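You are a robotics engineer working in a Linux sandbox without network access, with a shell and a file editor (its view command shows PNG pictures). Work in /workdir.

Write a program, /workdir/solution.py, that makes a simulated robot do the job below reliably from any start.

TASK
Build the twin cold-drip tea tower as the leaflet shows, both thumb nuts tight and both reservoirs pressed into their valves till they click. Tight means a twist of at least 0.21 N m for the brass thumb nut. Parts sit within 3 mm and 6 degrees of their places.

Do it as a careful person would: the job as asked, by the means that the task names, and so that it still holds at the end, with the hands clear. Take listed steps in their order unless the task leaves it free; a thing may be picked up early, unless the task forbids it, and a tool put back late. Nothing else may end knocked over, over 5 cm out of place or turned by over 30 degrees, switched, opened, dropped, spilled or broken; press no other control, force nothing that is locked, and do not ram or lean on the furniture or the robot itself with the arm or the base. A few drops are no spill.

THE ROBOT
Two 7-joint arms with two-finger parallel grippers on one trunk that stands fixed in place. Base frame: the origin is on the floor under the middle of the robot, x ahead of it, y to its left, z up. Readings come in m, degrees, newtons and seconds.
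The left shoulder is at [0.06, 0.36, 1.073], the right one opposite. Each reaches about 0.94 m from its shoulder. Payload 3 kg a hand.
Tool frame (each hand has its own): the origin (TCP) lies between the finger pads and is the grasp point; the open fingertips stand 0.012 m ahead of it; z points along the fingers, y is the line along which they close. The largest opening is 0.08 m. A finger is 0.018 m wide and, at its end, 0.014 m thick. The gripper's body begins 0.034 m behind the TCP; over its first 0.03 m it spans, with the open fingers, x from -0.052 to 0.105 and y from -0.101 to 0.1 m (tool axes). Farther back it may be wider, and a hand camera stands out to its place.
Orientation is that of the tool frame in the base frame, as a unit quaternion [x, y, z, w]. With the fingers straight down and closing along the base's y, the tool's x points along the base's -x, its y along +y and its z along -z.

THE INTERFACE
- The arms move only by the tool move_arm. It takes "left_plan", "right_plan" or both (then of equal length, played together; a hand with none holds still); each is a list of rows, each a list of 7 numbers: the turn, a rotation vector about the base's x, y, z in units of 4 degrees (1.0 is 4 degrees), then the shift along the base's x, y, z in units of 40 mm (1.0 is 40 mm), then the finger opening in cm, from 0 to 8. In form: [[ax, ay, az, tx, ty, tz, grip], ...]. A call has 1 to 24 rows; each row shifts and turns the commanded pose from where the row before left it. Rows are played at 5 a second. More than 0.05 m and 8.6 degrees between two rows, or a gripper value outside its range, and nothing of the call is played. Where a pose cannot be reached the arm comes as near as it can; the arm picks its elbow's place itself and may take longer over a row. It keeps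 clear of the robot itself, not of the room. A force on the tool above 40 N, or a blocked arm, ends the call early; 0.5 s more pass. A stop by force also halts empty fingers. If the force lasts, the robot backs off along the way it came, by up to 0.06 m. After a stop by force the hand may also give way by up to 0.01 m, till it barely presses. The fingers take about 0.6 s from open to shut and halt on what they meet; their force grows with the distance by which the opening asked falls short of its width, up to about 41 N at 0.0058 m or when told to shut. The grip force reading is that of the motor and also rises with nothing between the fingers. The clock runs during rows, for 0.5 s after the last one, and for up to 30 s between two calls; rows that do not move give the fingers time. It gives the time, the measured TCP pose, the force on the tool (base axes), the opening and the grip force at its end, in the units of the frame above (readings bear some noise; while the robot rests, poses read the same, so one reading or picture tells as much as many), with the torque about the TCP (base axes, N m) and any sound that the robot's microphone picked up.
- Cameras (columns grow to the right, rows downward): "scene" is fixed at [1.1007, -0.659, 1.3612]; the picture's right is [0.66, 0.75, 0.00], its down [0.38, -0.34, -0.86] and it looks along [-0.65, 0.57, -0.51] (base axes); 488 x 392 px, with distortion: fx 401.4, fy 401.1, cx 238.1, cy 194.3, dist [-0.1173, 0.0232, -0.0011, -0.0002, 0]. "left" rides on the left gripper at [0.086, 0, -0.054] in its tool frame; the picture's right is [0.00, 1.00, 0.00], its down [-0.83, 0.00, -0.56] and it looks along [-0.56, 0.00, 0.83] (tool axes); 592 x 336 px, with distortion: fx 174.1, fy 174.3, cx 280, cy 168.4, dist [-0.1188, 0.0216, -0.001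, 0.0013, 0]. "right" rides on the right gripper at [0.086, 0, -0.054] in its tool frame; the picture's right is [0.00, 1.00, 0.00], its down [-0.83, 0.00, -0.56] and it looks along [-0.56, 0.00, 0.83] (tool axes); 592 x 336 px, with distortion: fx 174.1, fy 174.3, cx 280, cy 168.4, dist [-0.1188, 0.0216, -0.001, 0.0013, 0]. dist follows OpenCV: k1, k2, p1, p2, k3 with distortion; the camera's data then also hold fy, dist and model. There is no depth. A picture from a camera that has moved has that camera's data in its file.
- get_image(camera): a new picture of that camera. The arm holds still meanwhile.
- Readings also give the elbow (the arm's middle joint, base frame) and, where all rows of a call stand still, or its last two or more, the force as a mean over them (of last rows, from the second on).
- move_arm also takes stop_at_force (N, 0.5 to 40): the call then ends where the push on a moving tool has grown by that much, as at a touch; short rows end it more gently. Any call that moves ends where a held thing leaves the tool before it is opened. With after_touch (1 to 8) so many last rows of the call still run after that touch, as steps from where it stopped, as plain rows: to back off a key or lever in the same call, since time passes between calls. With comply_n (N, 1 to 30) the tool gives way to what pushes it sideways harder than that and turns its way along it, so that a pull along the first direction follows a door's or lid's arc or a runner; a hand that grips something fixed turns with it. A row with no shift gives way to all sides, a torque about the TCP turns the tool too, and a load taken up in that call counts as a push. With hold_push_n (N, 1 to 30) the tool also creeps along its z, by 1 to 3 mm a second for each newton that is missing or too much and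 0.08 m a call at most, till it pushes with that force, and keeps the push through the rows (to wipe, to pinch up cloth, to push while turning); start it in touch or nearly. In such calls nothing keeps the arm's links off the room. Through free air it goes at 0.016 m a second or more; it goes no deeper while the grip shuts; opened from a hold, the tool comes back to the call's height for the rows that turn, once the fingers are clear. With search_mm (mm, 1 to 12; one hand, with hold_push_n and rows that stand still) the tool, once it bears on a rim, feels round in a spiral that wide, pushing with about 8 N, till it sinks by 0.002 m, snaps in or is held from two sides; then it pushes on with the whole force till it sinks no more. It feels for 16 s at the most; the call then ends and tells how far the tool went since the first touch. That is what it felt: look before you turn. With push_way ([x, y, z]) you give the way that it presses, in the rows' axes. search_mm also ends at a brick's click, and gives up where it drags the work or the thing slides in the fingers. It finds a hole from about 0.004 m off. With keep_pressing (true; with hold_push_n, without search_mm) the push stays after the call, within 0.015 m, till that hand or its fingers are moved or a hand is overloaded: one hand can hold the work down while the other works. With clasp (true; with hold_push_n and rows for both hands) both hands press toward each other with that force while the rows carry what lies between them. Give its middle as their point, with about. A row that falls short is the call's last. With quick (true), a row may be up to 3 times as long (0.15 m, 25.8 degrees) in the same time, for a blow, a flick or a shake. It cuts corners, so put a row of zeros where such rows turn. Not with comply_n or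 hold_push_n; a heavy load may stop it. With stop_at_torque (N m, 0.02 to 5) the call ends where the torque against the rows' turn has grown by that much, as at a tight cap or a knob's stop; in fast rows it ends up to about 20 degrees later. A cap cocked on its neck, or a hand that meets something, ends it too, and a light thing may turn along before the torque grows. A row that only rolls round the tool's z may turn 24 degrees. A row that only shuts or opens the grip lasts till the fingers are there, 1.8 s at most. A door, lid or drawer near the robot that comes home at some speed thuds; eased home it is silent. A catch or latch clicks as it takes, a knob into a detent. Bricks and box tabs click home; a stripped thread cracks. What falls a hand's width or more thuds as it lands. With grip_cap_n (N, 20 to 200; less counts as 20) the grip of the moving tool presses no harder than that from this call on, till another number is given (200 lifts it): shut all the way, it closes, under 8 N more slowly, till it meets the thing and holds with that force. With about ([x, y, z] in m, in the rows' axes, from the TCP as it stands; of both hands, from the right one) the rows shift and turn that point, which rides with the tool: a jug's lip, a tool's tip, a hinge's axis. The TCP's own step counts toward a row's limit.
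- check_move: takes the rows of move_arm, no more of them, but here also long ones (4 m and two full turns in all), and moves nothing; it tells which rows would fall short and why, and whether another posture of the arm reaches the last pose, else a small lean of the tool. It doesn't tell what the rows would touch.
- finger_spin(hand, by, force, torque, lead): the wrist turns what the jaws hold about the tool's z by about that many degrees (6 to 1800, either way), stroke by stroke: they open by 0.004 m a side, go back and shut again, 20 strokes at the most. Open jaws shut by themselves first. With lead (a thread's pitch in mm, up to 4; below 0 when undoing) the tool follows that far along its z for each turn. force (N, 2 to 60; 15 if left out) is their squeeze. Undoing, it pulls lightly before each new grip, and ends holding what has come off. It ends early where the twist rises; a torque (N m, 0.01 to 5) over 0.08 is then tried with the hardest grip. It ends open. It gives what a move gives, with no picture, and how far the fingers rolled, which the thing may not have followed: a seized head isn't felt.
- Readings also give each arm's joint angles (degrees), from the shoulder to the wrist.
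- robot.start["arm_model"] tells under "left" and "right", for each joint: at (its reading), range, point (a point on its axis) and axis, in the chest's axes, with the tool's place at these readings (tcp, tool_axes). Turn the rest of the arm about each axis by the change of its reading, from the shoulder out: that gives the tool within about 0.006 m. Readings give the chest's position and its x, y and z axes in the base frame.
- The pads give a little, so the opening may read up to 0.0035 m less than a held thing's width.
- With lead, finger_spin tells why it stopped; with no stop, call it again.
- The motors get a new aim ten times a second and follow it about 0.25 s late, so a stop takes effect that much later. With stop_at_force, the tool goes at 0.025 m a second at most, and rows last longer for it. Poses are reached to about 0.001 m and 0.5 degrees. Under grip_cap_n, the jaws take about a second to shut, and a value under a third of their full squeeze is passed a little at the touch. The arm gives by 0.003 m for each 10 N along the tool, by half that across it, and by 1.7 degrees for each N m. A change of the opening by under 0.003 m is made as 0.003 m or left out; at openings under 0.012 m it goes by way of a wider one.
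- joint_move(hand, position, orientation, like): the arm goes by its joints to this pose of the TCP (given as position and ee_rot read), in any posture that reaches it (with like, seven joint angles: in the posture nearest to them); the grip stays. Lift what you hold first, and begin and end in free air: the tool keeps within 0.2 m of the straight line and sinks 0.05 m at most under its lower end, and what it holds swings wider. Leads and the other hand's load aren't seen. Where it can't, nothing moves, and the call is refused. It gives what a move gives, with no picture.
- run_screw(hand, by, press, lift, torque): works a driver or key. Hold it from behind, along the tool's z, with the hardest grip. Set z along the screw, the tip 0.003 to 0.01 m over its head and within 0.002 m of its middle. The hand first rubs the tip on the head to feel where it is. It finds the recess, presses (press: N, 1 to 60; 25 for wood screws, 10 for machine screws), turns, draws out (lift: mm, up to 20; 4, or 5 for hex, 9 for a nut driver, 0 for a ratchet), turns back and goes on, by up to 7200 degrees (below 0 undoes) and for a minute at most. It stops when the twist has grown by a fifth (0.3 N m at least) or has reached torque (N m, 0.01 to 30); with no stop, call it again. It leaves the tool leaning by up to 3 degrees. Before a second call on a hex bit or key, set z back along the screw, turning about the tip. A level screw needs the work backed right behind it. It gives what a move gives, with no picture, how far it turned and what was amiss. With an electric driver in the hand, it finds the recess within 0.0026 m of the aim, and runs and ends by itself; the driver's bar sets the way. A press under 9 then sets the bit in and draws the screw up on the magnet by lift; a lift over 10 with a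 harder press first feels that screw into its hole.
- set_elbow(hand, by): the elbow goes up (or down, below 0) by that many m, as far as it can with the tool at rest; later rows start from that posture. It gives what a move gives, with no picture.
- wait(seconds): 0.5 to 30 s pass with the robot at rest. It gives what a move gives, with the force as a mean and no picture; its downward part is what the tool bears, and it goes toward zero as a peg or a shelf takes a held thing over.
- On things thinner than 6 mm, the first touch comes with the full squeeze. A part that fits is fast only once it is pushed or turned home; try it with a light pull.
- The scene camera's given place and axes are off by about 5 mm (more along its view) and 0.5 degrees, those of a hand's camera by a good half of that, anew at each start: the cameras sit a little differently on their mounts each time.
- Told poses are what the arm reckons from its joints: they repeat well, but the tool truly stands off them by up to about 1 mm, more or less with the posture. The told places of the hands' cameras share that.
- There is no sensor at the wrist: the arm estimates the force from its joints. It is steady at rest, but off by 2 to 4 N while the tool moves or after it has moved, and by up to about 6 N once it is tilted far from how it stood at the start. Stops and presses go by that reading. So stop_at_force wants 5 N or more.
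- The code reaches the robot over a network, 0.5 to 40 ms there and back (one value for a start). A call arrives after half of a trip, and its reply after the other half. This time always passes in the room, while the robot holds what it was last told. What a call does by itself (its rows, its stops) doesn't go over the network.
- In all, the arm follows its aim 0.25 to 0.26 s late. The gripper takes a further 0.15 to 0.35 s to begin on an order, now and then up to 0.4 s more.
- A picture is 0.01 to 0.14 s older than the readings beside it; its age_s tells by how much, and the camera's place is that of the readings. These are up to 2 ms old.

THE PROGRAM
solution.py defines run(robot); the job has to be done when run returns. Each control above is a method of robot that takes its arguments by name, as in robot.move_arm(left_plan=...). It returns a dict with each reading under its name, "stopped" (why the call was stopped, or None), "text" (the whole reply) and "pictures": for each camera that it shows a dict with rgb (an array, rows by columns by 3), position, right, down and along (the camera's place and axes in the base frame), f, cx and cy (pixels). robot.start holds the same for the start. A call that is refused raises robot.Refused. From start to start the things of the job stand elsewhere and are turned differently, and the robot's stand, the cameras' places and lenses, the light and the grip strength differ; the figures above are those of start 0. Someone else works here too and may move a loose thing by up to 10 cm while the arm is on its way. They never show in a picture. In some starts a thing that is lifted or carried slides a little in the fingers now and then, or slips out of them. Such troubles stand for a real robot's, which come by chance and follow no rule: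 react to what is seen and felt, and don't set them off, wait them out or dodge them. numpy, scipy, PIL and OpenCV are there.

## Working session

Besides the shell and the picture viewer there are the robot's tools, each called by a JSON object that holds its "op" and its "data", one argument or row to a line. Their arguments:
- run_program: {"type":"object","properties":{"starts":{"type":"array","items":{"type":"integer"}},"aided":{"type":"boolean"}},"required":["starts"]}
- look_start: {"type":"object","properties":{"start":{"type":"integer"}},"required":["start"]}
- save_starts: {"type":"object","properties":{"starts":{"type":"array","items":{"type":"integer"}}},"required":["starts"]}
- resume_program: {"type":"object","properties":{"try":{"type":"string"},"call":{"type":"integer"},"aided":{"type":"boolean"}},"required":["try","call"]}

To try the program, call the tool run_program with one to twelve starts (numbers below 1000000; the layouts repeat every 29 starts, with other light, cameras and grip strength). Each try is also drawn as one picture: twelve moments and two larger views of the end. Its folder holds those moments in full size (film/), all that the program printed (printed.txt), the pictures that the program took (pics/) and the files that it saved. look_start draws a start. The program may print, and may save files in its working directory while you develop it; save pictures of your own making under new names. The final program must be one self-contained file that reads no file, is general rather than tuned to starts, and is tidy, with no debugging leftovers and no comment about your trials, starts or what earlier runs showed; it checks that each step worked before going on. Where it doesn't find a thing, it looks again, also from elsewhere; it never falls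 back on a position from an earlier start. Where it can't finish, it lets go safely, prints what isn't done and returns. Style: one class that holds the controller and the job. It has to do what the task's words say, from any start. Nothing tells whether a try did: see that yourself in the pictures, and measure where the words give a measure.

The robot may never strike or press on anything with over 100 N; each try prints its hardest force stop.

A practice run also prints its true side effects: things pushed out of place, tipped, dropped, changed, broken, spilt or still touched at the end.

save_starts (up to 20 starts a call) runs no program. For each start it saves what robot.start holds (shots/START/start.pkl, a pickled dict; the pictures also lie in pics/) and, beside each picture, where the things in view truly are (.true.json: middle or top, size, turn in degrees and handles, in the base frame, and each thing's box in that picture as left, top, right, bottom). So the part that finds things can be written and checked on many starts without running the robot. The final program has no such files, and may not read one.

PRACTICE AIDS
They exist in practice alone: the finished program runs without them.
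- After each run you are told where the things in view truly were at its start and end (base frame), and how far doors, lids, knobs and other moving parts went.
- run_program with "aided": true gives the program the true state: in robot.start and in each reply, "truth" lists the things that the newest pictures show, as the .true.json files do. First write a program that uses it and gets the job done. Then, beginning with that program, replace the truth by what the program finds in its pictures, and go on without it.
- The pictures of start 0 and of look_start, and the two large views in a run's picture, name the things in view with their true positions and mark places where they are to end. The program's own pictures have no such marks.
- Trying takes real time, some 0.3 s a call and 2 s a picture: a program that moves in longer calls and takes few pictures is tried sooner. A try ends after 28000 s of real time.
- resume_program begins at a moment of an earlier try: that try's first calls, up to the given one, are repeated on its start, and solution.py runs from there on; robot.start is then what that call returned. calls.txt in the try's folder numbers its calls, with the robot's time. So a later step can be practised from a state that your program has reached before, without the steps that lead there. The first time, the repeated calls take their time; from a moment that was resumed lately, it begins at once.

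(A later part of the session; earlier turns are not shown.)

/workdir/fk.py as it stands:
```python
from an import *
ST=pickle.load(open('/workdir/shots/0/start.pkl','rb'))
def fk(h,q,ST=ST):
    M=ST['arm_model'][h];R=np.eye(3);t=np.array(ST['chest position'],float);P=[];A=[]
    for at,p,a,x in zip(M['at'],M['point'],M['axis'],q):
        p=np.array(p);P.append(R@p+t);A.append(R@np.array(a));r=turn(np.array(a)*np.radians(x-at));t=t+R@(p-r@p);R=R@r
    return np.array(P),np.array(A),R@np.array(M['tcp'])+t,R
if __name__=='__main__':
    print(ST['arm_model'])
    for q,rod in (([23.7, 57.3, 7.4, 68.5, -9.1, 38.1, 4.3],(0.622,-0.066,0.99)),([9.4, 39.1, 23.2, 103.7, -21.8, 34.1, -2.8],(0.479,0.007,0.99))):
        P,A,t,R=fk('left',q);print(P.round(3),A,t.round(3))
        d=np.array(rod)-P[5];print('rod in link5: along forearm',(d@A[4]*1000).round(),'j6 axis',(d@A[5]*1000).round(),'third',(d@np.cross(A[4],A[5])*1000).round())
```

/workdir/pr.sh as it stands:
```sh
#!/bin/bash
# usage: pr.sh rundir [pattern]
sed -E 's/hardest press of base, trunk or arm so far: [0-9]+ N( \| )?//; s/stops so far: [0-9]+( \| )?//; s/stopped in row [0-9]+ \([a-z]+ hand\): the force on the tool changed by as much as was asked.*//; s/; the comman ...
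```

```bash
cd /workdir; sed -n 300,600p src/d_job.py; cat /tmp/e5.py
```

```text
                along, aside = radius * (k < 24) * np.array([np.cos(k * np.pi / 4), np.sin(k * np.pi / 4)])
                swing = aside * (8 < k <= 16)
                pose = placed(goal.p + goal.R @ (along, aside - swing, 0), heading(goal) + np.degrees(swing / ROD_X))
                rows += self.rows(arm, *self.holding_pose(arm, pose, yaw, above - 0.0075 * k / 24))
            self.feel(arm, rows, 11)
            view = self.look(arm)
            self.check_grip(arm, view)
            shelf = carried(view, arm.held.grip)
            if shelf.p[2] - thickness + ROD_X * abs(shelf.R[2, 0]) < ledge - 0.0025:
                self.feel(arm, self.rows(arm, *self.holding_pose(arm, goal, yaw, shelf.p[2] - goal.p[2])), 12)
                return
        raise Setback("the shelf does not pass onto the rods")

    def insert(self, arm, goal, yaw, entry):
        """Lowers the held part until it rests at goal; where it bears on a rim, it feels for the hole.

        entry is the rim's height above goal. Returns goal as the feeling has corrected it.
        """
        kind, margin = arm.held.kind, 0.0035
        for _ in range(5):
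            home = self.holding_pose(arm, goal, yaw)[0][2]
            touched = self.lower(arm, max(arm.p[2] - 0.024, home - 0.012), 0.001)
            if not touched and arm.p[2] > home + 0.016:
                touched = self.lower(arm, home + 0.006, 0.004, 8)
            touched = touched or self.lower(arm, home - 0.012, 0.001)
            self.check_hold(arm)
            if not touched:
                raise Setback(f"the {kind} found nothing to rest on")
            if arm.p[2] < home + margin:
                return goal
            before, margin = carried(self.look(arm), arm.held.grip), np.clip(0.4 * entry, margin, 0.01)
            self.play({arm.hand: []}, 2, hold_push_n=7, search_mm=3, push_way=[0, 0, -1])
            view = self.look(arm)
            self.check_grip(arm, view)
            after = carried(view, arm.held.grip)
            if after.p[2] < before.p[2] - 0.0025 and not fallen(goal):
                foot = after.p - after.R[:, 2] * KINDS[kind].solids[-1][2]
                goal = placed([*foot[:2], goal.p[2]], heading(goal))
            position, angles = self.holding_pose(arm, goal, yaw)
            self.go(arm, [*position[:2], arm.p[2] + 0.001], angles)
        raise Setback(f"the {kind} does not go in")

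    def release(self, arm, kind):
        arm.held = None
        self.set_fingers(arm, KINDS[kind].width + 0.01)
        self.go(arm, arm.p + 0.03 * UP, step=0.01)

    def set_down(self, arm, spot, yaw):
        """Sets the held part down on the table or into a holder."""
        part, solids = arm.held.part, KINDS[arm.held.kind].solids
        neck = solids[-1][2] - solids[0][2] if part.kind in IN_HOLDERS and not fallen(spot) else 0.0
        self.travel(arm, *self.holding_pose(arm, spot, yaw, neck + 0.025))
        self.check_grip(arm, self.look(arm))
        self.go(arm, *self.holding_pose(arm, spot, yaw, neck + 0.006), step=0.01, rest=2)
        part.pose = self.insert(arm, spot, yaw, neck)
        self.loose.append(part)
        self.release(arm, part.kind)

    # ------------------------------------------------------------------ fitting parts

    def find_tower(self, views, guesses=()):
        """Finds the tower near its last place, or else near one of the guesses."""
        outline = list(KINDS["base"].outline)
        for seat in self.seats:
            if seat.filled:
                top = KINDS[seat.kind].outline[:4 if seat.kind == "shelf" else 1]
                outline += moved(top, seat.x, seat.top - BASE_TOP)
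        last, fits = self.tower, []
        for self.tower in (last, *guesses):
            fits.append(self.fit(outline, views, self.tower, [0.01, 0.01, 0.0007, 0.05, 0.05, 2],
                                 self.tower_solids(), shifts(0.008, 0.008, 0, 0.001)))
        self.tower, pose = last, max(fits, key=lambda fit: fit.quality)
        if pose.quality < 0.35:
            raise Setback("the tower is not where it was")
        self.tower = placed([*pose.p[:2], BASE_TOP], heading(pose))

    def aim(self, seat, views):
        """Where the part will come to rest, measured on the very part or rod that is to guide it."""
        goal, under = self.seat_pose(seat), None
        if seat.guide == "base":
            return goal
        if seat.guide in ("rod", "rods"):
            places = (0.0,) if seat.guide == "rod" else (-ROD_X, ROD_X)
            outline = [element for x in places
                       for element in (flanks(-0.06, -0.002, 0.0039, x), ring(0, 0.003, x, "far"))]
            guess = placed([*goal.p[:2], ROD_TOP], heading(goal))
        else:
            under = [other for other in self.seats
                     if other.filled and other.kind == seat.guide and other.x in (0, seat.x)][-1]
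            outline, guess = KINDS[under.kind].outline, self.seat_pose(under)
        lengthy = seat.guide in ("rods", "shelf")
        pose = self.fit(outline, views, guess, [0.002, 0.002, 0.001, 0.1, 0.1, 0.5 if lengthy else 0.01],
                        self.tower_solids([under]))
        offset = (goal.p - guess.p) @ guess.R
        return placed([*(pose.p + pose.R @ (offset * (1, 1, 0)))[:2], seat.top + seat.short], heading(pose))

    def view_seat(self, arm, seat, angles):
        """Pictures of the seat from places where the held part does not hide it."""
        goal, views = self.seat_pose(seat), []
        height, eye = self.travel_height(arm, angles), attitude(angles) @ CAMERA_PLACE
        drop = height + eye[2] - seat.top + KINDS[seat.kind].solids[-1][2]
        back = 0.02 + drop * np.tan(np.radians(max(0, -angles[1])))
        spots = {"rod": [(0, 0.05), (0, -0.05)],
                 "rods": [(-ROD_X, 0.08), (ROD_X, 0.08), (ROD_X, -0.08), (-ROD_X, -0.08)]}.get(seat.guide, [(0, 0)])
        for along, aside in spots:
            place = goal.p + placed(UP, angles[0]).R @ [along - back - abs(aside) / 3, aside, 0] - eye
            self.travel(arm, self.within_reach(arm, [*place[:2], height], angles), angles)
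            views.append(self.look(arm))
            if arm.held:
                self.check_grip(arm, views[-1])
        return views

    def fit_in(self, arm, seat, yaw):
        """Carries the held part to its seat, lowers it home, lets go and looks how it sits."""
        views = self.view_seat(arm, seat, self.holding_pose(arm, self.seat_pose(seat), yaw)[1])
        self.find_tower(views)
        goal, above = self.aim(seat, views), seat.entry - seat.short
        self.travel(arm, *self.holding_pose(arm, goal, yaw, above + 0.025))
        for lift in (0.006, 0.003):
            views.append(self.look(arm))
            self.check_grip(arm, views[-1])
            goal = self.aim(seat, views)
            self.go(arm, *self.holding_pose(arm, goal, yaw, above + lift), step=0.01, rest=3)
        if seat.kind == "shelf":
            for ledge in (ROD_TOP, ROD_STEP):
                self.thread(arm, goal, yaw, ledge)
        self.heard = []
        goal = self.insert(arm, goal, yaw, above)
        seat.filled, seat.askew, seat.doubted = True, None, False
        if seat.kind == "reservoir":
            self.press(arm, seat)
        self.release(arm, seat.kind)
        self.go(arm, arm.p + 0.03 * UP, rest=3)
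        self.inspect(arm, seat, goal)

    def inspect(self, arm, seat, goal):
        """Looks at the part just fitted, and notes it where it stands beside its seat or is not to be seen."""
        outline, views = KINDS[seat.kind].outline, [self.look(arm)]
        spread = [0.001, 0.001, 0.001, 0.1, 0.1, 1 if seat.kind == "shelf" else 0.1]
        seated = self.fit(outline, views, goal, spread, self.tower_solids([seat]))
        if seated.quality > 0.45 and abs(seated.p[2] - goal.p[2]) < 0.003:
            return
        views += self.view_seat(arm, seat, arm.angles)
        self.find_tower(views)
        goal, solids = self.seat_pose(seat), self.tower_solids([seat])
        goal.p[2] += seat.short
        seated = self.fit(outline, views, goal, spread, solids)
        pose = self.fit(outline, views, goal, [0.01] * 3 + spread[3:], solids, shifts(0.01, 0.01, 0.01, 0.002))
        if pose.quality > max(0.55, 1.6 * seated.quality) and np.linalg.norm(pose.p - goal.p) > 0.004:
            seat.askew = placed(pose.p, heading(pose))
        elif seated.quality < 0.2:
            seat.doubted = True
            raise Setback(f"the {seat.kind} is not to be seen in its seat")

    def plan_regrip(self, seat, pose, grasps=None):
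        """A plan to grip the part that was put into this seat and has this pose, and what else is on the tower."""
        seat.filled, part = False, Record(kind=seat.kind, pose=pose, detours=0, weighed=-1)
        plan = self.plan([part], [self.seat_pose(seat)], grasps=grasps and self.grasps(part, False)[:grasps])
        solids, seat.filled = self.tower_solids(), True
        if plan.gap < 0:
            raise Setback(f"the {seat.kind} on the tower cannot be reached")
        return plan, solids

    def refit(self, seat):
        """Lifts a part that stands beside its seat and fits it again."""
        plan, solids = self.plan_regrip(seat, seat.askew)
        self.grip(plan, solids)
        seat.filled, seat.doubted = False, True
        self.lift(plan.arm, seat.entry + 0.01)
        self.fit_in(plan.arm, seat, plan.put_yaw)

    def press(self, arm, seat):
        """Presses a reservoir into its valve until the click is heard."""
        for force in (30, 36):
            if not seat.fast:
                self.lower(arm, arm.p[2] - 0.02, 0.001, force)
                seat.fast = any("snap" in sound or "click" in sound for sound in self.heard)

    def nudge(self, arm):
        """Turns the hand a little the way that tightens, and returns the twist then felt."""
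        self.go(arm, angles=arm.angles - (0.8, 0, 0), rest=1)
        return self.reading[arm.hand + "_moment"][2]

    def twist_borne(self, arm, yaw):
        """Grips the nut by the flats that the open fingers face, twists it on, and returns the twist that it bears.

        The wrist first unwinds by half turns to near this yaw.
        """
        flats = yaw + (arm.angles[0] - yaw + 90) % 180 - 90
        self.set_fingers(arm, KINDS["nut"].width + 0.02)
        self.go(arm, angles=(flats + 6, 0, 0))
        idle, twists, most = np.mean([self.nudge(arm) for _ in range(5)]), [], 0.0
        self.set_fingers(arm, 0)
        while len(twists) < 12 and most < TWIST:
            twists.append(self.nudge(arm) - idle)
            most = max(most, sum(twists[-2:]) / 2)
        self.set_fingers(arm, KINDS["nut"].width + 0.01)
        return most

    def tighten(self, arm, seat):
        """Runs the nut between the fingers down its thread until it is tight."""
        yaw = arm.angles[0]
        for _ in range(5):
            height = arm.p[2]
            self.note(self.robot.finger_spin(hand=arm.hand, by=1800, force=25, torque=TWIST, lead=PITCH))
            stopped, arm.opening = self.reading["stopped"], self.reading[arm.hand + "_grip_width"]
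            self.resync(arm)
            self.look(arm)
            seat.short = max(0.0, seat.short - height + arm.p[2])
            if stopped and "twist" not in stopped:
                raise Setback(f"turning the nut ended early ({stopped})")
            if stopped or height - arm.p[2] < 0.001:
                seat.fast = self.twist_borne(arm, yaw) > LEAST_TWIST
            if seat.fast or arm.p[2] < seat.top - 0.004:
                return

    def fasten(self, seat):
        """Grips a nut from straight above and tightens it, or grips a reservoir again and presses it home."""
        pose = self.seat_pose(seat)
        pose.p[2] += seat.short
        plan, solids = self.plan_regrip(seat, pose, 1)
        self.approach(plan, solids)
        if seat.kind == "nut":
            self.tighten(plan.arm, seat)
        else:
            self.set_fingers(plan.arm, 0)
            self.press(plan.arm, seat)
        self.release(plan.arm, seat.kind)

    # ------------------------------------------------------------------ the job

    def next_move(self):
        """Does the next thing that the leaflet asks for. Returns False when nothing is left to do."""
        for seat in self.seats:
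            if seat.filled and (seat.askew or not seat.fast) and seat.tries < 3:
                seat.tries += 1
                (self.refit if seat.askew else self.fasten)(seat)
                return True
        seats = self.open_seats()
        if not seats:
            return False
        plan = self.next_plan(seats)
        self.take(plan)
        if plan.spot:
            plan.part.detours += 1
            self.set_down(plan.arm, plan.spot, plan.put_yaw)
        else:
            self.fit_in(plan.arm, seats[plan.goal], plan.put_yaw)
        return True

    def free_hands(self):
        """Puts a held part back where it came from, or at least down on something, and lifts both hands clear."""
        for arm in self.arms.values():
            if arm.held:
                try:
                    self.lower(arm, arm.p[2] + 0.03, 0.005, 15)
                    self.check_hold(arm)
                    self.set_down(arm, arm.held.part.pose, arm.held.yaw)
                except Setback as setback:
                    print(f"While putting it back: {setback}.")
            if arm.held:
                self.lower(arm, TABLE + 0.014, 0.003)
                self.release(arm, arm.held.kind)
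            self.rise(arm, self.travel_height(arm, arm.angles))

    def build(self):
        faults = (Setback, self.robot.Refused, ValueError, cv2.error)
        setbacks, surveyed, working = [], False, True
        while working:
            try:
                if not surveyed:
                    self.free_hands()
                    self.survey()
                    surveyed = True
                working = self.next_move()
            except faults as setback:
                print(f"Setback: {setback}.")
                setbacks.append(sum(seat.filled for seat in self.seats))
                surveyed, working = False, setbacks.count(setbacks[-1]) < MAX_SETBACKS
                for arm in self.arms.values():
                    self.resync(arm)
        try:
            self.free_hands()
            for arm in self.arms.values():
                self.park(arm)
        except faults as setback:
            print(f"The arms are not parked: {setback}.")
        undone = [f"a {seat.kind} is not {'home' if seat.filled else 'fitted'}"
                  for seat in self.seats if seat.askew or not (seat.filled and seat.fast)]
        print(f"Not done: {'; '.join(undone)}." if undone else "The tower is built.")
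import sys;sys.path.insert(0,'/workdir')
from ed import *
sub(B,'''        self.move(arm, self.bent_rows(arm, arm.p, above, angles), 0 if descent else 3)
        if descent:
            self.untwist(arm)
            self.descend(arm, position, angles)
''','''        self.cross(arm, above, angles, 0 if descent else 3)
        if descent:
            self.untwist(arm)
            self.descend(arm, position, angles)

    def cross(self, arm, position, angles, rest=0):
        """Moves high above the table; the left arm goes in stages, between which its elbow is kept off the wall."""
        span = max(np.linalg.norm(position - arm.p) / 0.16, np.linalg.norm(angles - arm.angles) / 60)
        count = int(span) + 1 if arm.hand == "left" else 1
        stages = zip(np.linspace(arm.p, position, count + 1)[1:], np.linspace(arm.angles, angles, count + 1)[1:])
        for number, (place, turned) in enumerate(stages, 1):
            self.move(arm, self.bent_rows(arm, arm.p, place, turned), rest * (number == count))
            if number < count:
                self.untwist(arm)
''')
sub(B,'''        if abs(joints[2]) > 18:
''','''        if abs(joints[2]) > 18 or self.reading[arm.hand + "_elbow"][1] > ELBOW_Y + 0.01:
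''')
sub(B,'''        self.move(arm, self.bent_rows(arm, arm.p, PARKED[arm.hand], np.zeros(3)))
''','''        self.cross(arm, PARKED[arm.hand], np.zeros(3))
''')
sub(B,'''                or np.hypot(*(wrist.centre - arm.shoulder)[:2]) < 0.225
                or arm.side > 0 and self.wrist(arm, np.r_[position[:2], 1.12], axes).elbow[1] > ELBOW_Y):
            return np.inf, -np.inf
''','''                or np.hypot(*(wrist.centre - arm.shoulder)[:2]) < 0.225):
            return np.inf, -np.inf
        raised = self.wrist(arm, np.r_[position[:2], 1.12], axes)
        if raised.elbow[1] > ELBOW_Y or raised.forearm @ raised.out < -0.4:
            return np.inf, -np.inf
''')
```

```bash
cd /workdir; for i in $(seq 1 100); do [ -f /tmp/bash_jobs.1000/c7039c7d19da/rc ] && break; sleep 5; done; tail -60 /tmp/bash_jobs.1000/c7039c7d19da/stdout; cat src/z_dev.py; cat build.py
```

```text
0  shel:l,t14,a5,s-5,r4 shallow,g3 filt:l,t-40,g6 shel:l,t0,a-5,s0,r0,g5 nut:r,t-8,g7 nut:r,t-16,g7 T23
1  shel:l,t0,a35,s0,r0,g5 shel:l,t-16,a-45,s-5,r4 shallow,g6 nut:r,t-24,g7 nut:r,t-24,g5 T22
2  shel:l,t10,a15,s0,r4 shallow,g4 shel:l,t0,a-5,s0,r0,g5 nut:r,t-16,g7 nut:r,t-24,g7 lid:l,t40,g11 T24
3  beak:l,t-40,g6 shel:l,t0,a25,s0,r0,g5 [@3 rese:r,t24,g15 [ 805. -125.]->[700.  41.]] [@3 nut:r,t-32,g3 [ 885. -149.]->[ 400. -180.]] spac:l,t-40,g10 shel:l,t16,a-5,s-11,r6 shallow,g4 nut:r,t-16,g7 T60
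4  shel:l,t0,a35,s0,r0,g5 shel:l,t-22,a-45,s5,r-4 shallow,g6 nut:r,t16,g7 nut:r,t-24,g7 T22
5  shel:l,t0,a25,s0,r0,g5 shel:l,t0,a-5,s0,r0,g5 nut:r,t16,g7 nut:r,t24,g7 T19
6  shel:l,t10,a25,s0,r0,g3 shel:l,t0,a-5,s0,r0,g5 nut:r,t-16,g7 nut:r,t-24,g7 T19
7  shel:l,t0,a15,s-11,r12,g13 shel:l,t14,a5,s-5,r4 shallow,g6 nut:r,t-8,g7 nut:r,t-8,g7 T20
8  shel:l,t0,a25,s0,r0,g5 shel:l,t0,a-15,s0,r0,g5 nut:r,t16,g7 lid:l,t40,g11 T18
9  shel:l,t0,a25,s0,r0,g5 shel:l,t0,a-5,s0,r0,g5 nut:r,t-24,g7 T22
10  [@0 filt:r,t44,g3 [901. -43.]->[860. -60.]] shel:l,t0,a25,s0,r0,g5 shel:l,t14,a45,s-5,r6 shallow,g4 nut:r,t-16,g7 nut:r,t-24,g7 T33
11  shel:l,t8,a25,s0,r4 shallow,g4 shel:l,t0,a-5,s0,r0,g5 nut:l,t24,g7 nut:r,t-16,g7 T21
12  shel:l,t0,a35,s0,r0,g5 [@5 rese:r,t16,g14 [ 742. -149.]->[581.  34.]] shel:l,t0,a-45,s0,r0,g5 nut:r,t48,g7 T105
13  shel:l,t0,a25,s0,r0,g5 shel:l,t0,a-5,s0,r0,g5 nut:r,t-16,g7 nut:r,t-24,g7 T22
14  [@0 nut:r,t-16,g9 [ 596. -170.]->[ 800. -100.]] shel:l,t0,a25,s0,r0,g5 shel:l,t0,a5,s0,r0,g5 nut:r,t-24,g7 nut:r,t32,g7 T49
15  shel:l,t0,a25,s0,r0,g5 shel:l,t-10,a-45,s-5,r8,g24 nut:r,t-8,g7 T18
16  <T [904. -90.] yaw58 pt[ 12.  51. -44.] ob32[ 813. -120.   28.  824.]> beak:r,t-46 shallow,g0 shel:l,t0,a45,s0,r0,g5 spac:l,t-40,g10 shel:l,t0,a-35,s0,r0,g4 nut:r,t-16,g7 T30
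17  shel:l,t0,a35,s0,r0,g5 shel:l,t0,a-5,s0,r0,g5 nut:r,t-16,g7 T20
18  shel:l,t-2,a35,s0,r0 shallow,g4 spac:r,t-40,g10 shel:l,t14,a45,s-5,r6 shallow,g4 nut:r,t-8,g7 nut:r,t-8,g7 T20
19  shel:l,t0,a25,s0,r0,g5 shel:l,t0,a-5,s0,r0,g5 nut:r,t24,g7 T20
20  shel:l,t0,a35,s0,r0,g5 shel:l,t-22,a-45,s5,r-4 shallow,g5 nut:r,t-8,g7 lid:l,t40,g11 T23
21  shel:l,t8,a25,s0,r2 shallow,g6 shel:l,t0,a-5,s0,r0,g5 nut:l,t16,g7 nut:r,t-24,g7 lid:l,t40,g11 T20
22  shel:l,t0,a25,s0,r0,g5 filt:r,t-40,g6 shel:l,t0,a-5,s0,r0,g5 nut:r,t-8,g7 lid:l,t40,g11 T22
23  shel:l,t0,a25,s0,r0,g5 shel:l,t0,a-5,s0,r0,g5 nut:r,t-8,g7 nut:r,t-24,g7 T22
24  shel:l,t0,a25,s0,r0,g5 shel:l,t0,a-45,s0,r0,g5 nut:r,t24,g7 T25
25  shel:l,t0,a35,s0,r0,g5 shel:l,t10,a45,s0,r0,g3 nut:r,t-8,g7 nut:r,t-24,g7 T22
26  shel:l,t-2,a45,s0,r0 shallow,g5 shel:l,t16,a25,s-5,r4 shallow,g6 nut:r,t-8,g7 nut:r,t-16,g7 T25
27  shel:l,t0,a45,s0,r0,g5 shel:l,t16,a5,s5,r-2 shallow,g6 nut:r,t-24,g7 T26
28  shel:l,t0,a25,s0,r0,g5 filt:r,t-40,g5 shel:l,t0,a45,s0,r0,g5 nut:r,t-8,g7 T22
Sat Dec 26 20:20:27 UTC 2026


import pickle, time, base64, zlib, traceback, sys
np.set_printoptions(precision=2,suppress=True,linewidth=200)
NAMES={'beaker':'glass beaker','shelf':'tower shelf','brew glass':'amber brew glass','filter':'white filter','spacer':'brass spacer','nut':'brass thumb nut','valve':'black drip valve','reservoir':'blue reservoir','lid':'wooden lid'}
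class Proxy:
    def __init__(s,r,n): s.r=r;s.n=n;s.start=r.start;s.Refused=r.Refused;s.calls=[];s.pic=None;s.truth=None;s.hard=None
    def __getattr__(s,name):
        f=getattr(s.r,name)
        def g(**k):
            res=f(**k);s.n+=1
            if name=='get_image': s.pic=res['pictures'][k['camera']];s.truth=res.get('truth')
            else:
                s.calls.append((s.n,name,k,{a:b for a,b in res.items() if a not in('pictures','text','truth')}))
                extra=[l for l in res['text'].split('\n') if not l.startswith(('t:','left','right','chest','truth','stops so far')) and not(l.startswith('hardest press') and l==getattr(s,'hard',None))]
                s.hard=([l for l in extra if l.startswith('hardest press')]+[s.hard])[0]
                if extra and not(len(extra)==1 and res['stopped'] and 'as much as was asked' in res['stopped']): print('   #%d %s:'%(s.n,name),' | '.join(extra)[:400])
            return res
        return g
def ang(R): return Rotation.from_matrix(R).as_rotvec(degrees=True)
def middle(kind,pose): return pose.p-pose.R[:,2]*KINDS[kind].solids[-1][2]/2
class Dev(TeaTower):
    def __init__(s,robot,state=None):
        st=pickle.loads(zlib.decompress(base64.b64decode(state))) if state else None
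        s.log=[];s.views={};s.t0=time.time();s.said={}
        robot=Proxy(robot,st['n'] if st else 0)
        super().__init__(robot)if not st else None
        if st:
            s.robot=robot;s.reading={**st['reading'],**robot.start};s.__dict__.update(st['vars'])
    def snap(s,tag):
        v={k:x for k,x in vars(s).items() if k not in('robot','reading','log','views','t0','survey')}
        pickle.dump(dict(n=s.robot.n,vars=v,reading={k:x for k,x in s.reading.items() if k not in('pictures','truth')},tag=tag),open('state_%03d.pkl'%s.robot.n,'wb'))
    def make_view(s,hand,picture,gap):
        v=super().make_view(hand,picture,gap);v.id=s.robot.n
        s.views[v.id]=(hand,{k:x for k,x in picture.items() if k!='rgb'},gap,s.robot.truth)
        return v
    def look(s,arm):
        p,a=arm.p.copy(),np.array(arm.angles,float);v=super().look(arm)
        s.log.append(dict(what='look',id=v.id,by=sys._getframe(1).f_code.co_name,sent=(p,a),got=(v.p,arm.angles),held=arm.held and pickle.loads(pickle.dumps(arm.held)),elbow=s.reading[arm.hand+'_elbow'],joints=s.reading[arm.hand+'_joint angles'],
            loose=pickle.loads(pickle.dumps(s.loose)),seats=pickle.loads(pickle.dumps(s.seats)),tower=s.tower,mount=pickle.loads(pickle.dumps(arm.mount))))
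        for t in s.robot.truth or []:
            kind=[k for k in NAMES if NAMES[k]==t['name']]
            if not kind or s.work_area is None: continue
            kind=kind[0];known=[middle(kind,p.pose) for p in s.loose if p.kind==kind]+[middle(kind,s.seat_pose(x)) for x in s.seats if x.kind==kind and x.filled]+[middle(kind,carried(v,arm.held.grip)) for _ in [0] if arm.held and arm.held.kind==kind]
            d=min([np.linalg.norm(k-t['centre']) for k in known],default=1)
            key=(kind,*np.round(np.array(t['centre'])*200))
            if (d>0.011 or t['tilt']>4) and key not in s.said and not(kind=='nut' and t['centre'][2]>0.97):
                s.said[key]=1;print('  !TRUTH #%d'%v.id,kind,t['centre'],'tilt',t['tilt'],'off %.0f'%(d*1e3))
        return v
    def check_grip(s,arm,view):
        g=arm.held.grip;super().check_grip(arm,view);h=arm.held;w=carried(view,h.grip);m=middle(h.kind,w)
        T=[t for t in s.robot.truth or [] if t['name']==NAMES[h.kind]]
        t=min(T,key=lambda t:np.linalg.norm(m-t['centre'])) if T else None
        ch=np.linalg.norm(g.p-h.grip.p)>5e-4 or np.linalg.norm(ang(g.R@h.grip.R.T))>1
        print('   %s #%d'%('!SLID' if ch else 'grip',view.id),(h.grip.p*1e3).round(1),'tilt %.1f'%np.degrees(np.arccos(min(1,w.R[2,2]))),'w%.1f'%(1e3*s.reading[arm.hand+'_grip_width']),*(('true-belief',((t['centre']-m)@view.R*1e3).round(1),'tilt',t['tilt']) if t else ()))
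    def fit(s,outline,views,guess,spread,solids=(),search=None,calibrate=None):
        mounts={h:Record(p=a.mount.p.copy(),R=a.mount.R.copy()) for h,a in s.arms.items()}
        r=super().fit(outline,views,guess,spread,solids,search,calibrate)
        by=sys._getframe(1).f_code.co_name
        by=by.replace('measure_grip','grip')
        if by=='locate': by=sys._getframe(2).f_code.co_name+'.locate'
        if not by.startswith(('<list','find_parts.','follow_shelf','sighting')) and views:
            s.log.append(dict(what='fit',by=by,outline=outline,views=[(v.id,v.p,v.R,v.load) for v in views],guess=Record(p=guess.p,R=guess.R),spread=spread,solids=solids,search=search,calibrate=calibrate,result=r,mounts=mounts))
            print('     %-12s #%d'%(by,views[-1].id),'p',(r.p*1000).round(1),'d',((r.p-guess.p)*1000).round(1),ang(r.R@guess.R.T).round(2),'q%.2f n%d'%(r.quality,r.support))
        return r
    def lower(s,arm,height,step,force=6,**k):
        z=arm.p[2];r=super().lower(arm,height,step,force,**k)
        print('   lower #%d %.1f->%.1f at %.1f %s'%(s.robot.n,z*1e3,height*1e3,s.told_position(arm)[2]*1e3,'TOUCH' if r else ''),'F',s.reading[arm.hand+'_wrist_force'],'M',s.reading[arm.hand+'_moment'],*(['w%.1f'%(1e3*s.reading[arm.hand+'_grip_width'])]))
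        return r
    def set_fingers(s,arm,o,*a,**k):
        w=super().set_fingers(arm,o,*a,**k);print('   fingers %.1f -> %.1f gf %s'%(o*1e3,w*1e3,s.reading[arm.hand+'_grasp_force']));return w
    def survey(s,*a):
        super().survey(*a)
        print('SURVEY #%d tower'%s.robot.n,(s.tower.p*1000).round(1),round(heading(s.tower),2),' '.join('%s%s(%.0f,%.0f|%.2f)'%(p.kind[:4],'~'*int(fallen(p.pose)),*p.pose.p[:2]*1000,p.quality) for p in s.loose))
        for h,a in s.arms.items(): print(' mount',h,(a.mount.p-CAMERA_PLACE)*1000,ang(a.mount.R@CAMERA_AXES.T))
    def next_move(s):
        s.snap(('step',))
        if sum(x.filled for x in s.seats)>=STOP: return False
        return super().next_move()
    def approach(s,P,*a):
        g=P.grasp;print('TAKE #%d t%.0f real%.0f'%(s.robot.n,s.reading['t'],time.time()-s.t0),P.part.kind,P.arm.hand,(P.part.pose.p*1000).round(),'tilt',g.tilt,'along %.0f aside %.0f'%(g.along*1e3,g.aside*1e3),'roll',g.roll,'yaws %.0f %.0f'%(P.take_yaw,P.put_yaw),'gap %.1f'%(P.gap*1000),'spot %s'%(P.spot.p*1e3).round() if P.spot else '')
        return super().approach(P,*a)
    def insert(s,arm,goal,yaw,e):
        print('   home %.1f'%(1e3*s.holding_pose(arm,goal,yaw)[0][2]));g=super().insert(arm,goal,yaw,e)
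        if g is not goal: print('   !goal moved',(g.p-goal.p)*1e3)
        return g
    def feel(s,arm,rows,force):
        r=super().feel(arm,rows,force)
        if sys._getframe(1).f_code.co_name=='thread': print('   thread #%d rows %d z %.1f %s'%(s.robot.n,len(rows),s.told_position(arm)[2]*1e3,'TOUCH' if r else ''),'F',s.reading[arm.hand+'_wrist_force'],'M',s.reading[arm.hand+'_moment'])
        return r
    def inspect(s,arm,seat,goal):
        super().inspect(arm,seat,goal)
        if seat.askew: print('   !ASKEW',seat.askew.p*1e3)
    def untwist(s,arm):
        j=s.reading[arm.hand+'_joint angles'];n=s.robot.n;super().untwist(arm)
        if s.robot.n>n: print('   untwist #%d'%s.robot.n,arm.hand,j,'->',s.reading[arm.hand+'_joint angles'],s.reading[arm.hand+'_elbow'])
    def fit_in(s,arm,seat,yaw):
        s.snap(('fit_in',arm.hand,[i for i,x in enumerate(s.seats) if x is seat][0],yaw));print(' FIT #%d'%s.robot.n,seat.kind,seat.x);return super().fit_in(arm,seat,yaw)
    def free_hands(s):
        s.snap(('setback',));return super().free_hands()
    def twist_borne(s,arm,yaw):
        n=len(s.robot.calls);r=super().twist_borne(arm,yaw);print('  TWIST %.2f'%r,[c[3][arm.hand+'_moment'][2] for c in s.robot.calls[n:]],[round(1e3*c[3][arm.hand+'_grip_width'],1) for c in s.robot.calls[n+7:]]);return r
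    def descend(s,arm,p,a):
        n=s.robot.n;t=s.reading['t'];super().descend(arm,p,a)
        if s.robot.n>n+1: print('   guarded descent #%d %.1fs'%(s.robot.n,s.reading['t']-t))
    def tighten(s,arm,seat):
        if SKIP: seat.fast=True;return
        super().tighten(arm,seat);print('  NUT short %.1f z %.1f'%(seat.short*1e3,arm.p[2]*1e3),seat.fast)
def run(robot):
    d=Dev(robot,STATE)
    try:
        tag=pickle.loads(zlib.decompress(base64.b64decode(STATE)))['tag'] if STATE else ('setback',)
        if 'experiment' in globals(): experiment(d,tag)
        else:
            if tag[0]=='fit_in': d.fit_in(d.arms[tag[1]],d.seats[tag[2]],tag[3])
            if tag[0]!='setback':
                sv=d.survey
                def once(): d.survey=sv
                d.survey=once
            d.build()
    except Exception: traceback.print_exc(file=sys.stdout)
    print('END #%d t%.0f real%.0f'%(d.robot.n,d.reading['t'],time.time()-d.t0),'filled',sum(x.filled for x in d.seats))
    pickle.dump(dict(log=d.log,views=d.views,calls=d.robot.calls),open('log.pkl','wb'))
import sys,glob,zlib,base64
src=open('/workdir/src/a_head.py').read()+''.join(open(f).read() for f in sorted(glob.glob('/workdir/src/[b-y]_*.py')))
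if sys.argv[1:2]==['final']:
    src=src.rstrip()+'\n\n\ndef run(robot):\n    TeaTower(robot).build()\n'
else:
    st=[a for a in sys.argv[1:] if a.endswith('.pkl')];ex=[a for a in sys.argv[1:] if a.endswith('.py')]
    src+='\nSTOP=99;SKIP=0\n'+''.join(a+'\n' for a in sys.argv[1:] if '=' in a)
    src+='\nSTATE=%r\n'%(base64.b64encode(zlib.compress(open(st[0],'rb').read())) if st else None)+open('/workdir/src/z_dev.py').read()+''.join(open(e).read() for e in ex)
compile(src,'s','exec');open('/workdir/solution.py','w').write(src)
```

```bash
cd /workdir; diff /tmp/p_old.txt /tmp/p_new.txt | sed 's/ T[0-9]*$//' | awk '{print}' | sort -k2,2n | uniq -f1 -u | head -30; python build.py; wc -l solution.py
```

```text
1789 solution.py
```

{"op": "run_program", "data": {
  "starts": [68,72],
  "aided": true
}}

```text
start 68: the program ran to its end; ended at 1257 s after 675 calls; force stops 0; side effects: none; picture: runs/028_start68/film.png
truly, at the start (base frame, m): tower base middle [0.591, 0.009, 0.865], turned 1.0 degrees; tower shelf middle [0.646, 0.278, 0.759], turned -2.0 degrees; glass beaker middle [0.407, -0.108, 0.773], turned 11.0 degrees; amber brew glass middle [0.597, 0.162, 0.791], turned 15.0 degrees; white filter middle [0.493, -0.088, 0.772], turned 1.0 degrees; brass spacer middle [0.793, 0.069, 0.786], turned -12.0 degrees; black drip valve middle [0.51, 0.139, 0.77], turned 15.0 degrees; wooden lid middle [0.393, 0.134, 0.754], turned 149.0 degrees; tower shelf middle [0.65, 0.364, 0.759], turned -2.0 degrees; glass beaker middle [0.795, -0.11, 0.773], turned 179.0 degrees; amber brew glass middle [0.718, 0.146, 0.791], turned -5.0 degrees; white filter middle [0.9, -0.044, 0.772], turned -158.0 degrees; brass spacer middle [0.886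, 0.098, 0.786], turned 33.0 degrees; black drip valve middle [0.808, 0.137, 0.77], turned -5.0 degrees; wooden lid middle [0.406, 0.327, 0.754], turned -3.0 degrees; brass thumb nut middle [0.603, -0.094, 0.748], turned -71.0 degrees
truly, at the end (base frame, m): tower base middle [0.591, 0.009, 0.865], turned 1.0 degrees; tower shelf middle [0.591, 0.009, 0.859], turned 1.0 degrees; glass beaker middle [0.549, 0.007, 0.794], turned 4.0 degrees; amber brew glass middle [0.549, 0.008, 0.882], turned 0.0 degrees; white filter middle [0.55, 0.007, 0.904], turned -22.0 degrees; brass spacer middle [0.703, 0.011, 0.913], turned -27.0 degrees; black drip valve middle [0.633, 0.009, 0.968], turned 17.0 degrees; wooden lid middle [0.634, 0.009, 1.063], turned 152.0 degrees; tower shelf middle [0.591, 0.009, 0.966], turned 1.0 degrees; glass beaker middle [0.634, 0.01, 0.794], turned -4.0 degrees; amber brew glass middle [0.633, 0.009, 0.882], turned -2.0 degrees; white filter middle [0.632, 0.008, 0.904], turned -169.0 degrees; brass spacer middle [0.478, 0.007, 0.913], turned 31.0 degrees; black drip valve middle [0.55, 0.007, 0.968], turned 39.0 degrees; wooden lid middle [0.55, 0.008, 1.063], turned -33.0 degrees; brass thumb nut middle [0.703, 0.011, 0.982], turned 163.0 degrees
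->1063.4 at 1074.9 TOUCH F [-1.0, -1.3, 2.8] M [0.16, 0.05, -0.02] w14.6
   fingers 25.0 -> 25.5 gf 0.0
     inspect      #644 p [ 549.6    6.6 1075.4] d [-0.   0.5 -0.1] [0.01 0.01 0.  ] q0.69 n108
TAKE #644 t1218 real2448 lid left [393. 133. 767.] tilt 8 along 0 aside 0 roll 0 yaws -34 -32 gap 10.5 
     approach.locate #648 p [392.8 132.9 766.7] d [-0.4  0.2 -0.3] [ 0. -0. -0.] q0.74 n71
     is_there     #648 p [392.9 132.9 766.5] d [ 0.1 -0.  -0.3] [ 0. -0. -0.] q0.73 n70
     approach.locate #650 p [393.2 133.  766.5] d [ 0.4  0.1 -0.2] [ 0.01  0.   -0.  ] q0.71 n189
     is_there     #650 p [393.4 133.  766.2] d [ 0.2 -0.  -0.3] [ 0.    0.01 -0.  ] q0.74 n122
   lower #652 797.6->767.6 at 767.5  F [-0.5, -2.1, 3.6] M [0.14, 0.01, -0.13] w35.5
     is_there     #653 p [393.4 133.2 766.4] d [ 0.2  0.2 -0. ] [0.   0.02 0.  ] q0.63 n105
   fingers 0.0 -> 14.4 gf 43.8
     grip         #655 p [0.9 0.3 0.8] d [-0.   0.3 -0.3] [0.   0.01 0.  ] q0.68 n93
   lower #656 767.5->802.5 at 802.7  F [0.5, -1.4, -0.2] M [0.21, 0.13, -0.15] w14.4
 FIT #656 lid 0.042
     check_grip   #660 p [0.9 0.2 0.8] d [-0.  -0.1 -0. ] [ 0. -0.  0.] q0.79 n98
     check_grip   #660 p [0.8 0.1 0.9] d [-0.1 -0.1  0.1] [ 0.01 -0.36  0.  ] q0.83 n103
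   grip #660 [0.9 0.3 0.8] tilt 0.3 w14.4 true-belief [ 0.   0.4 -0.9] tilt 0
     find_tower   #660 p [591.4   7.2 764.9] d [-0.2  0.2 -1.1] [ 0.02 -0.01 -0.2 ] q0.77 n265
     aim          #660 p [ 633.     7.8 1055.8] d [-0.4 -0.   0.3] [ 0.01  0.   -0.  ] q0.81 n157
     check_grip   #663 p [0.9 0.2 0.8] d [-0.  -0.1 -0. ] [ 0. -0.  0.] q0.80 n101
     check_grip   #663 p [0.8 0.2 0.9] d [-0.1 -0.1  0.1] [ 0.01 -0.28  0.  ] q0.81 n101
   grip #663 [0.9 0.3 0.8] tilt 0.0 w14.4 true-belief [ 0.5  1.4 -1. ] tilt 0
     aim          #663 p [ 633.     7.8 1055.6] d [-0.4 -0.   0.1] [ 0.02 -0.   -0.  ] q0.77 n245
     check_grip   #665 p [0.9 0.2 0.8] d [-0.  -0.1 -0. ] [ 0. -0.  0.] q0.77 n96
     check_grip   #665 p [0.8 0.2 0.9] d [-0.1 -0.1  0.1] [ 0.01 -0.26  0.  ] q0.83 n104
   grip #665 [0.9 0.3 0.8] tilt 0.1 w14.4 true-belief [ 0.5  1.3 -1.2] tilt 0
     aim          #665 p [ 633.     7.8 1055.5] d [-0.4 -0.   0. ] [ 0.01  0.01 -0.  ] q0.76 n323
   home 1076.2
   lower #667 1087.2->1064.2 at 1076.3 TOUCH F [-0.6, -0.7, 2.2] M [0.1, 0.01, -0.09] w14.4
   fingers 25.0 -> 25.4 gf 0.1
     inspect      #671 p [ 633.7    7.6 1075.5] d [ 0.7 -0.2  0. ] [-0.    0.01 -0.  ] q0.69 n104
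The tower is built.
END #675 t1257 real2523 filled 18

start 72: the program ran to its end; ended at 1314 s after 706 calls; force stops 0; side effects: none; picture: runs/028_start72/film.png
truly, at the start (base frame, m): tower base middle [0.51, -0.066, 0.865], turned 0.0 degrees; tower shelf middle [0.627, 0.157, 0.759], turned 7.0 degrees; glass beaker middle [0.283, 0.071, 0.773], turned -121.0 degrees; amber brew glass middle [0.502, 0.061, 0.791], turned -2.0 degrees; white filter middle [0.394, -0.172, 0.772], turned -27.0 degrees; brass spacer middle [0.695, -0.047, 0.786], turned 5.0 degrees; black drip valve middle [0.412, 0.065, 0.77], turned -2.0 degrees; wooden lid middle [0.315, -0.024, 0.754], turned -93.0 degrees; tower shelf middle [0.617, 0.243, 0.759], turned 7.0 degrees; glass beaker middle [0.786, -0.206, 0.773], turned -43.0 degrees; amber brew glass middle [0.62, 0.06, 0.791], turned 4.0 degrees; white filter middle [0.701, -0.114, 0.772], turned 19.0 degrees; brass spacer middle [0.766, -0.021, 0.786], turned 10.0 degrees; black drip valve middle [0.71, 0.067, 0.77], turned 4.0 degrees; wooden lid middle [0.327, 0.182, 0.754], turned 174.0 degrees; brass thumb nut middle [0.595, -0.17, 0.748], turned 62.0 degrees
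truly, at the end (base frame, m): tower base middle [0.51, -0.067, 0.865], turned 0.0 degrees; tower shelf middle [0.51, -0.066, 0.966], turned 0.0 degrees; glass beaker middle [0.468, -0.067, 0.794], turned -144.0 degrees; amber brew glass middle [0.552, -0.068, 0.882], turned 4.0 degrees; white filter middle [0.468, -0.069, 0.904], turned -33.0 degrees; brass spacer middle [0.399, -0.066, 0.913], turned -9.0 degrees; black drip valve middle [0.467, -0.066, 0.968], turned -8.0 degrees; wooden lid middle [0.55, -0.067, 1.063], turned 102.0 degrees; tower shelf middle [0.511, -0.067, 0.859], turned 180.0 degrees; glass beaker middle [0.553, -0.066, 0.794], turned -96.0 degrees; amber brew glass middle [0.468, -0.068, 0.882], turned 10.0 degrees; white filter middle [0.552, -0.069, 0.904], turned -56.0 degrees; brass spacer middle [0.622, -0.067, 0.913], turned 12.0 degrees; black drip valve middle [0.551, -0.067, 0.968], turned -41.0 degrees; wooden lid middle [0.467, -0.066, 1.063], turned 161.0 degrees; brass thumb nut middle [0.622, -0.067, 0.982], turned -117.0 degrees
   inspect      #673 p [ 552.1  -66.2 1075. ] d [ 0.1  0.2 -0.5] [-0. -0. -0.] q0.67 n104
TAKE #673 t1272 real2563 lid left [328. 182. 768.] tilt 32 along 0 aside 0 roll 0 yaws -34 -46 gap 11.4 
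     approach.locate #678 p [328.1 182.  767.4] d [ 0.1  0.3 -0.2] [ 0. -0.  0.] q0.88 n72
     is_there     #678 p [328.1 182.  767.2] d [ 0.  -0.  -0.2] [ 0. -0.  0.] q0.89 n74
     approach.locate #680 p [328.1 182.4 767.1] d [-0.1  0.4 -0.3] [ 0. -0.  0.] q0.79 n148
     is_there     #680 p [328.1 182.6 766.7] d [ 0.1  0.1 -0.3] [ 0. -0.  0.] q0.75 n78
   lower #682 800.0->770.0 at 770.3  F [1.0, -0.1, 0.9] M [0.09, -0.02, -0.2] w35.3
     is_there     #683 p [328.3 182.4 766.5] d [ 0.2  0.  -0.5] [ 0.   -0.01 -0.  ] q0.64 n66
   fingers 0.0 -> 14.6 gf 41.2
     grip         #685 p [-0.5 -0.1  3.7] d [-0.2 -0.1  0. ] [ 0.   -0.02  0.  ] q0.75 n65
   lower #686 770.3->805.3 at 804.9  F [0.7, 1.2, -0.1] M [0.06, 0.14, -0.09] w14.6
 FIT #686 lid -0.042
   untwist #689 left [20.6, 5.5, 21.9, 100.9, -0.5, 106.0, 2.8] -> [32.3, 5.0, 9.5, 101.1, 0.3, 106.0, 1.9] [0.1451, 0.2902, 1.381]
     check_grip   #691 p [-0.4 -0.   3.7] d [0. 0. 0.] [-0.  0. -0.] q0.59 n47
     check_grip   #691 p [-1.3  0.1  5.1] d [-0.8  0.1  1.4] [-0.01  0.18 -0.  ] q0.55 n40
   grip #691 [-0.5 -0.1  3.7] tilt 0.1 w14.6 true-belief [ 1.1 -0.9 -0.1] tilt 0
     find_tower   #691 p [510.4 -66.5 765.9] d [ 0.2 -0.4 -0.1] [-0.   -0.   -0.08] q0.73 n191
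     aim          #691 p [ 468.1  -65.7 1055.8] d [-0.3  0.5  0.3] [-0.  0.  0.] q0.90 n80
     check_grip   #694 p [-0.5 -0.   3.7] d [-0.  0. -0.] [-0. -0. -0.] q0.46 n35
     check_grip   #694 p [-1.2  0.1  5.1] d [-0.7  0.2  1.4] [-0.01 -1.45 -0.01] q0.54 n40
   grip #694 [-0.5 -0.1  3.7] tilt 0.1 w14.6 true-belief [ 1.  -0.7 -0. ] tilt 0
     aim          #694 p [ 468.1  -65.6 1055.8] d [-0.4  0.6  0.3] [ 0.01  0.   -0.  ] q0.84 n91
     check_grip   #696 p [-0.5 -0.   3.7] d [-0.  0. -0.] [-0. -0. -0.] q0.38 n34
     check_grip   #696 p [0.1 0.1 4.2] d [0.6 0.1 0.6] [-0.01 -4.4  -0.  ] q0.49 n46
   !SLID #696 [0.1 0.1 4.2] tilt 4.5 w14.6 true-belief [ 1.7 -1.1 -0.5] tilt 0
     aim          #696 p [ 468.1  -65.6 1055.8] d [-0.3  0.6  0.3] [ 0.  0. -0.] q0.81 n95
   home 1078.8
   lower #698 1089.8->1066.8 at 1079.2 TOUCH F [0.8, 1.8, 1.8] M [-0.05, -0.04, -0.07] w14.6
   fingers 25.0 -> 24.4 gf 0.1
     inspect      #702 p [ 468.4  -65.1 1075.4] d [ 0.3  0.5 -0.1] [ 0.  0. -0.] q0.70 n57
The tower is built.
END #706 t1314 real2623 filled 18
```

```bash
cd /workdir; for r in 028_start68 028_start72; do echo == $r; ./pr.sh $r 'Setback|!|TWIST|NUT|#[0-9]+ [a-z_]+:|While|spot' | cut -c1-230; done; cat /tmp/k2.py
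```

```text
== 028_start68
   !SLID #356 [44.3  0.8 14.3] tilt 2.8 w51.9 true-belief [-0.3  0.9  0.3] tilt 1
   #423 finger_spin: fingers rolled: 1000.0 | strokes: 7
   #425 finger_spin: fingers rolled: 890.0 | strokes: 6
   #427 finger_spin: fingers rolled: 314.0 | strokes: 4 | stopped: the twist at the wrist rose to the torque asked for
  TWIST 0.38 [0.1, 0.05, 0.04, 0.0, 0.02, 0.09, 0.06, -0.17, 0.37, 0.29, 0.55, 0.06] [28.1, 28.1, 28.1, 28.1, 39.1]
  NUT short 0.4 z 988.5 True
   #478 finger_spin: fingers rolled: 1010.0 | strokes: 7
   #480 finger_spin: fingers rolled: 900.0 | strokes: 6
   #482 finger_spin: fingers rolled: 375.0 | strokes: 6 | stopped: the twist at the wrist rose to the torque asked for
  TWIST 0.34 [0.18, 0.01, -0.02, 0.04, -0.03, 0.03, -0.05, 0.04, 0.25, 0.24, 0.43, 0.03] [28.1, 28.2, 28.2, 28.2, 39.3]
  NUT short 0.5 z 989.9 True
   #581 move_arm: heard: snap | 
   #613 move_arm: heard: snap | 
== 028_start72
TAKE #43 t51 real110 nut right [ 596. -170.  758.] tilt -16 along 0 aside 0 roll 0 yaws 23 115 gap 9.0 spot [ 800. -100.  757.]
   !SLID #372 [5.5 0.2 5.5] tilt 1.3 w51.5 true-belief [ 0.9 -0.7  0.9] tilt 1
   #437 move_arm: the right tool went since the first touch: [0.0, 0.0, 0.0] | stopped in row 2 (right hand): it sank and bears again, or is held from two sides
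   !goal moved [-0.38 -0.    0.  ]
   #452 finger_spin: fingers rolled: 1040.0 | strokes: 7
   #454 finger_spin: fingers rolled: 900.0 | strokes: 6
   #456 finger_spin: fingers rolled: 255.0 | strokes: 4 | stopped: the twist at the wrist rose to the torque asked for
  TWIST 0.32 [0.08, 0.0, 0.04, 0.07, 0.0, 0.03, -0.03, -0.01, 0.25, 0.34, 0.35, 0.02] [28.0, 28.0, 28.0, 28.0, 38.9]
  NUT short 4.1 z 993.6 True
   #508 finger_spin: fingers rolled: 1000.0 | strokes: 7
   #510 finger_spin: fingers rolled: 900.0 | strokes: 6
   #512 finger_spin: fingers rolled: 313.0 | strokes: 4 | stopped: the twist at the wrist rose to the torque asked for
  TWIST 0.50 [-0.01, 0.09, 0.08, -0.09, 0.11, -0.03, 0.02, 0.16, 0.48, 0.55, 0.06] [28.0, 28.0, 28.0, 39.2]
  NUT short 2.1 z 991.8 True
   !SLID #575 [ 1.3  0.3 -2.5] tilt 1.6 w32.8 true-belief [ 0.1 -1.1  1.9] tilt 0
   !SLID #605 [-0.7  0.3 -8.5] tilt 1.1 w55.4
   #613 move_arm: heard: snap | 
   #644 move_arm: heard: snap | 
   !SLID #696 [0.1 0.1 4.2] tilt 4.5 w14.6 true-belief [ 1.7 -1.1 -0.5] tilt 0
import sys;sys.path.insert(0,'/workdir')
from fk import *
for run in ('024_start41','024_start62','025_start45','025_start61','026_start37','026_start63','027_start76','027_start85'):
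    L=load(run);s=L['s'];C=L['calls']
    S=U(open(sorted(glob.glob(L['dir']+'/state*'))[-1],'rb')).load()['vars']
    print(run,'leaflet y %.3f'%S['leaflet'].p[1],'j6 min',min(min(r[h+'_joint angles'][5] for h in HANDS) for n,_,k,r in C))
    top=sorted(C,key=lambda c:-c[3]['left_elbow'][1]);seen=[]
    for n,name,k,r in top:
        y=round(r['left_elbow'][1],2)
        if y<0.4 or any(abs(n-m)<12 for m in seen): continue
        seen.append(n);ax=Rotation.from_quat(r['left_ee_rot']).as_matrix();w=s.wrist(s.arms['left'],np.array(r['left_position']),ax)
        print('  ',n,name,len(k.get('left_plan',[])),'elbow y %.3f ideal %.3f'%(r['left_elbow'][1],w.elbow[1]),r['left_joint angles'][:3],(np.array(r['left_position'])*1e3).round(),angles_of(ax,0).round())
```

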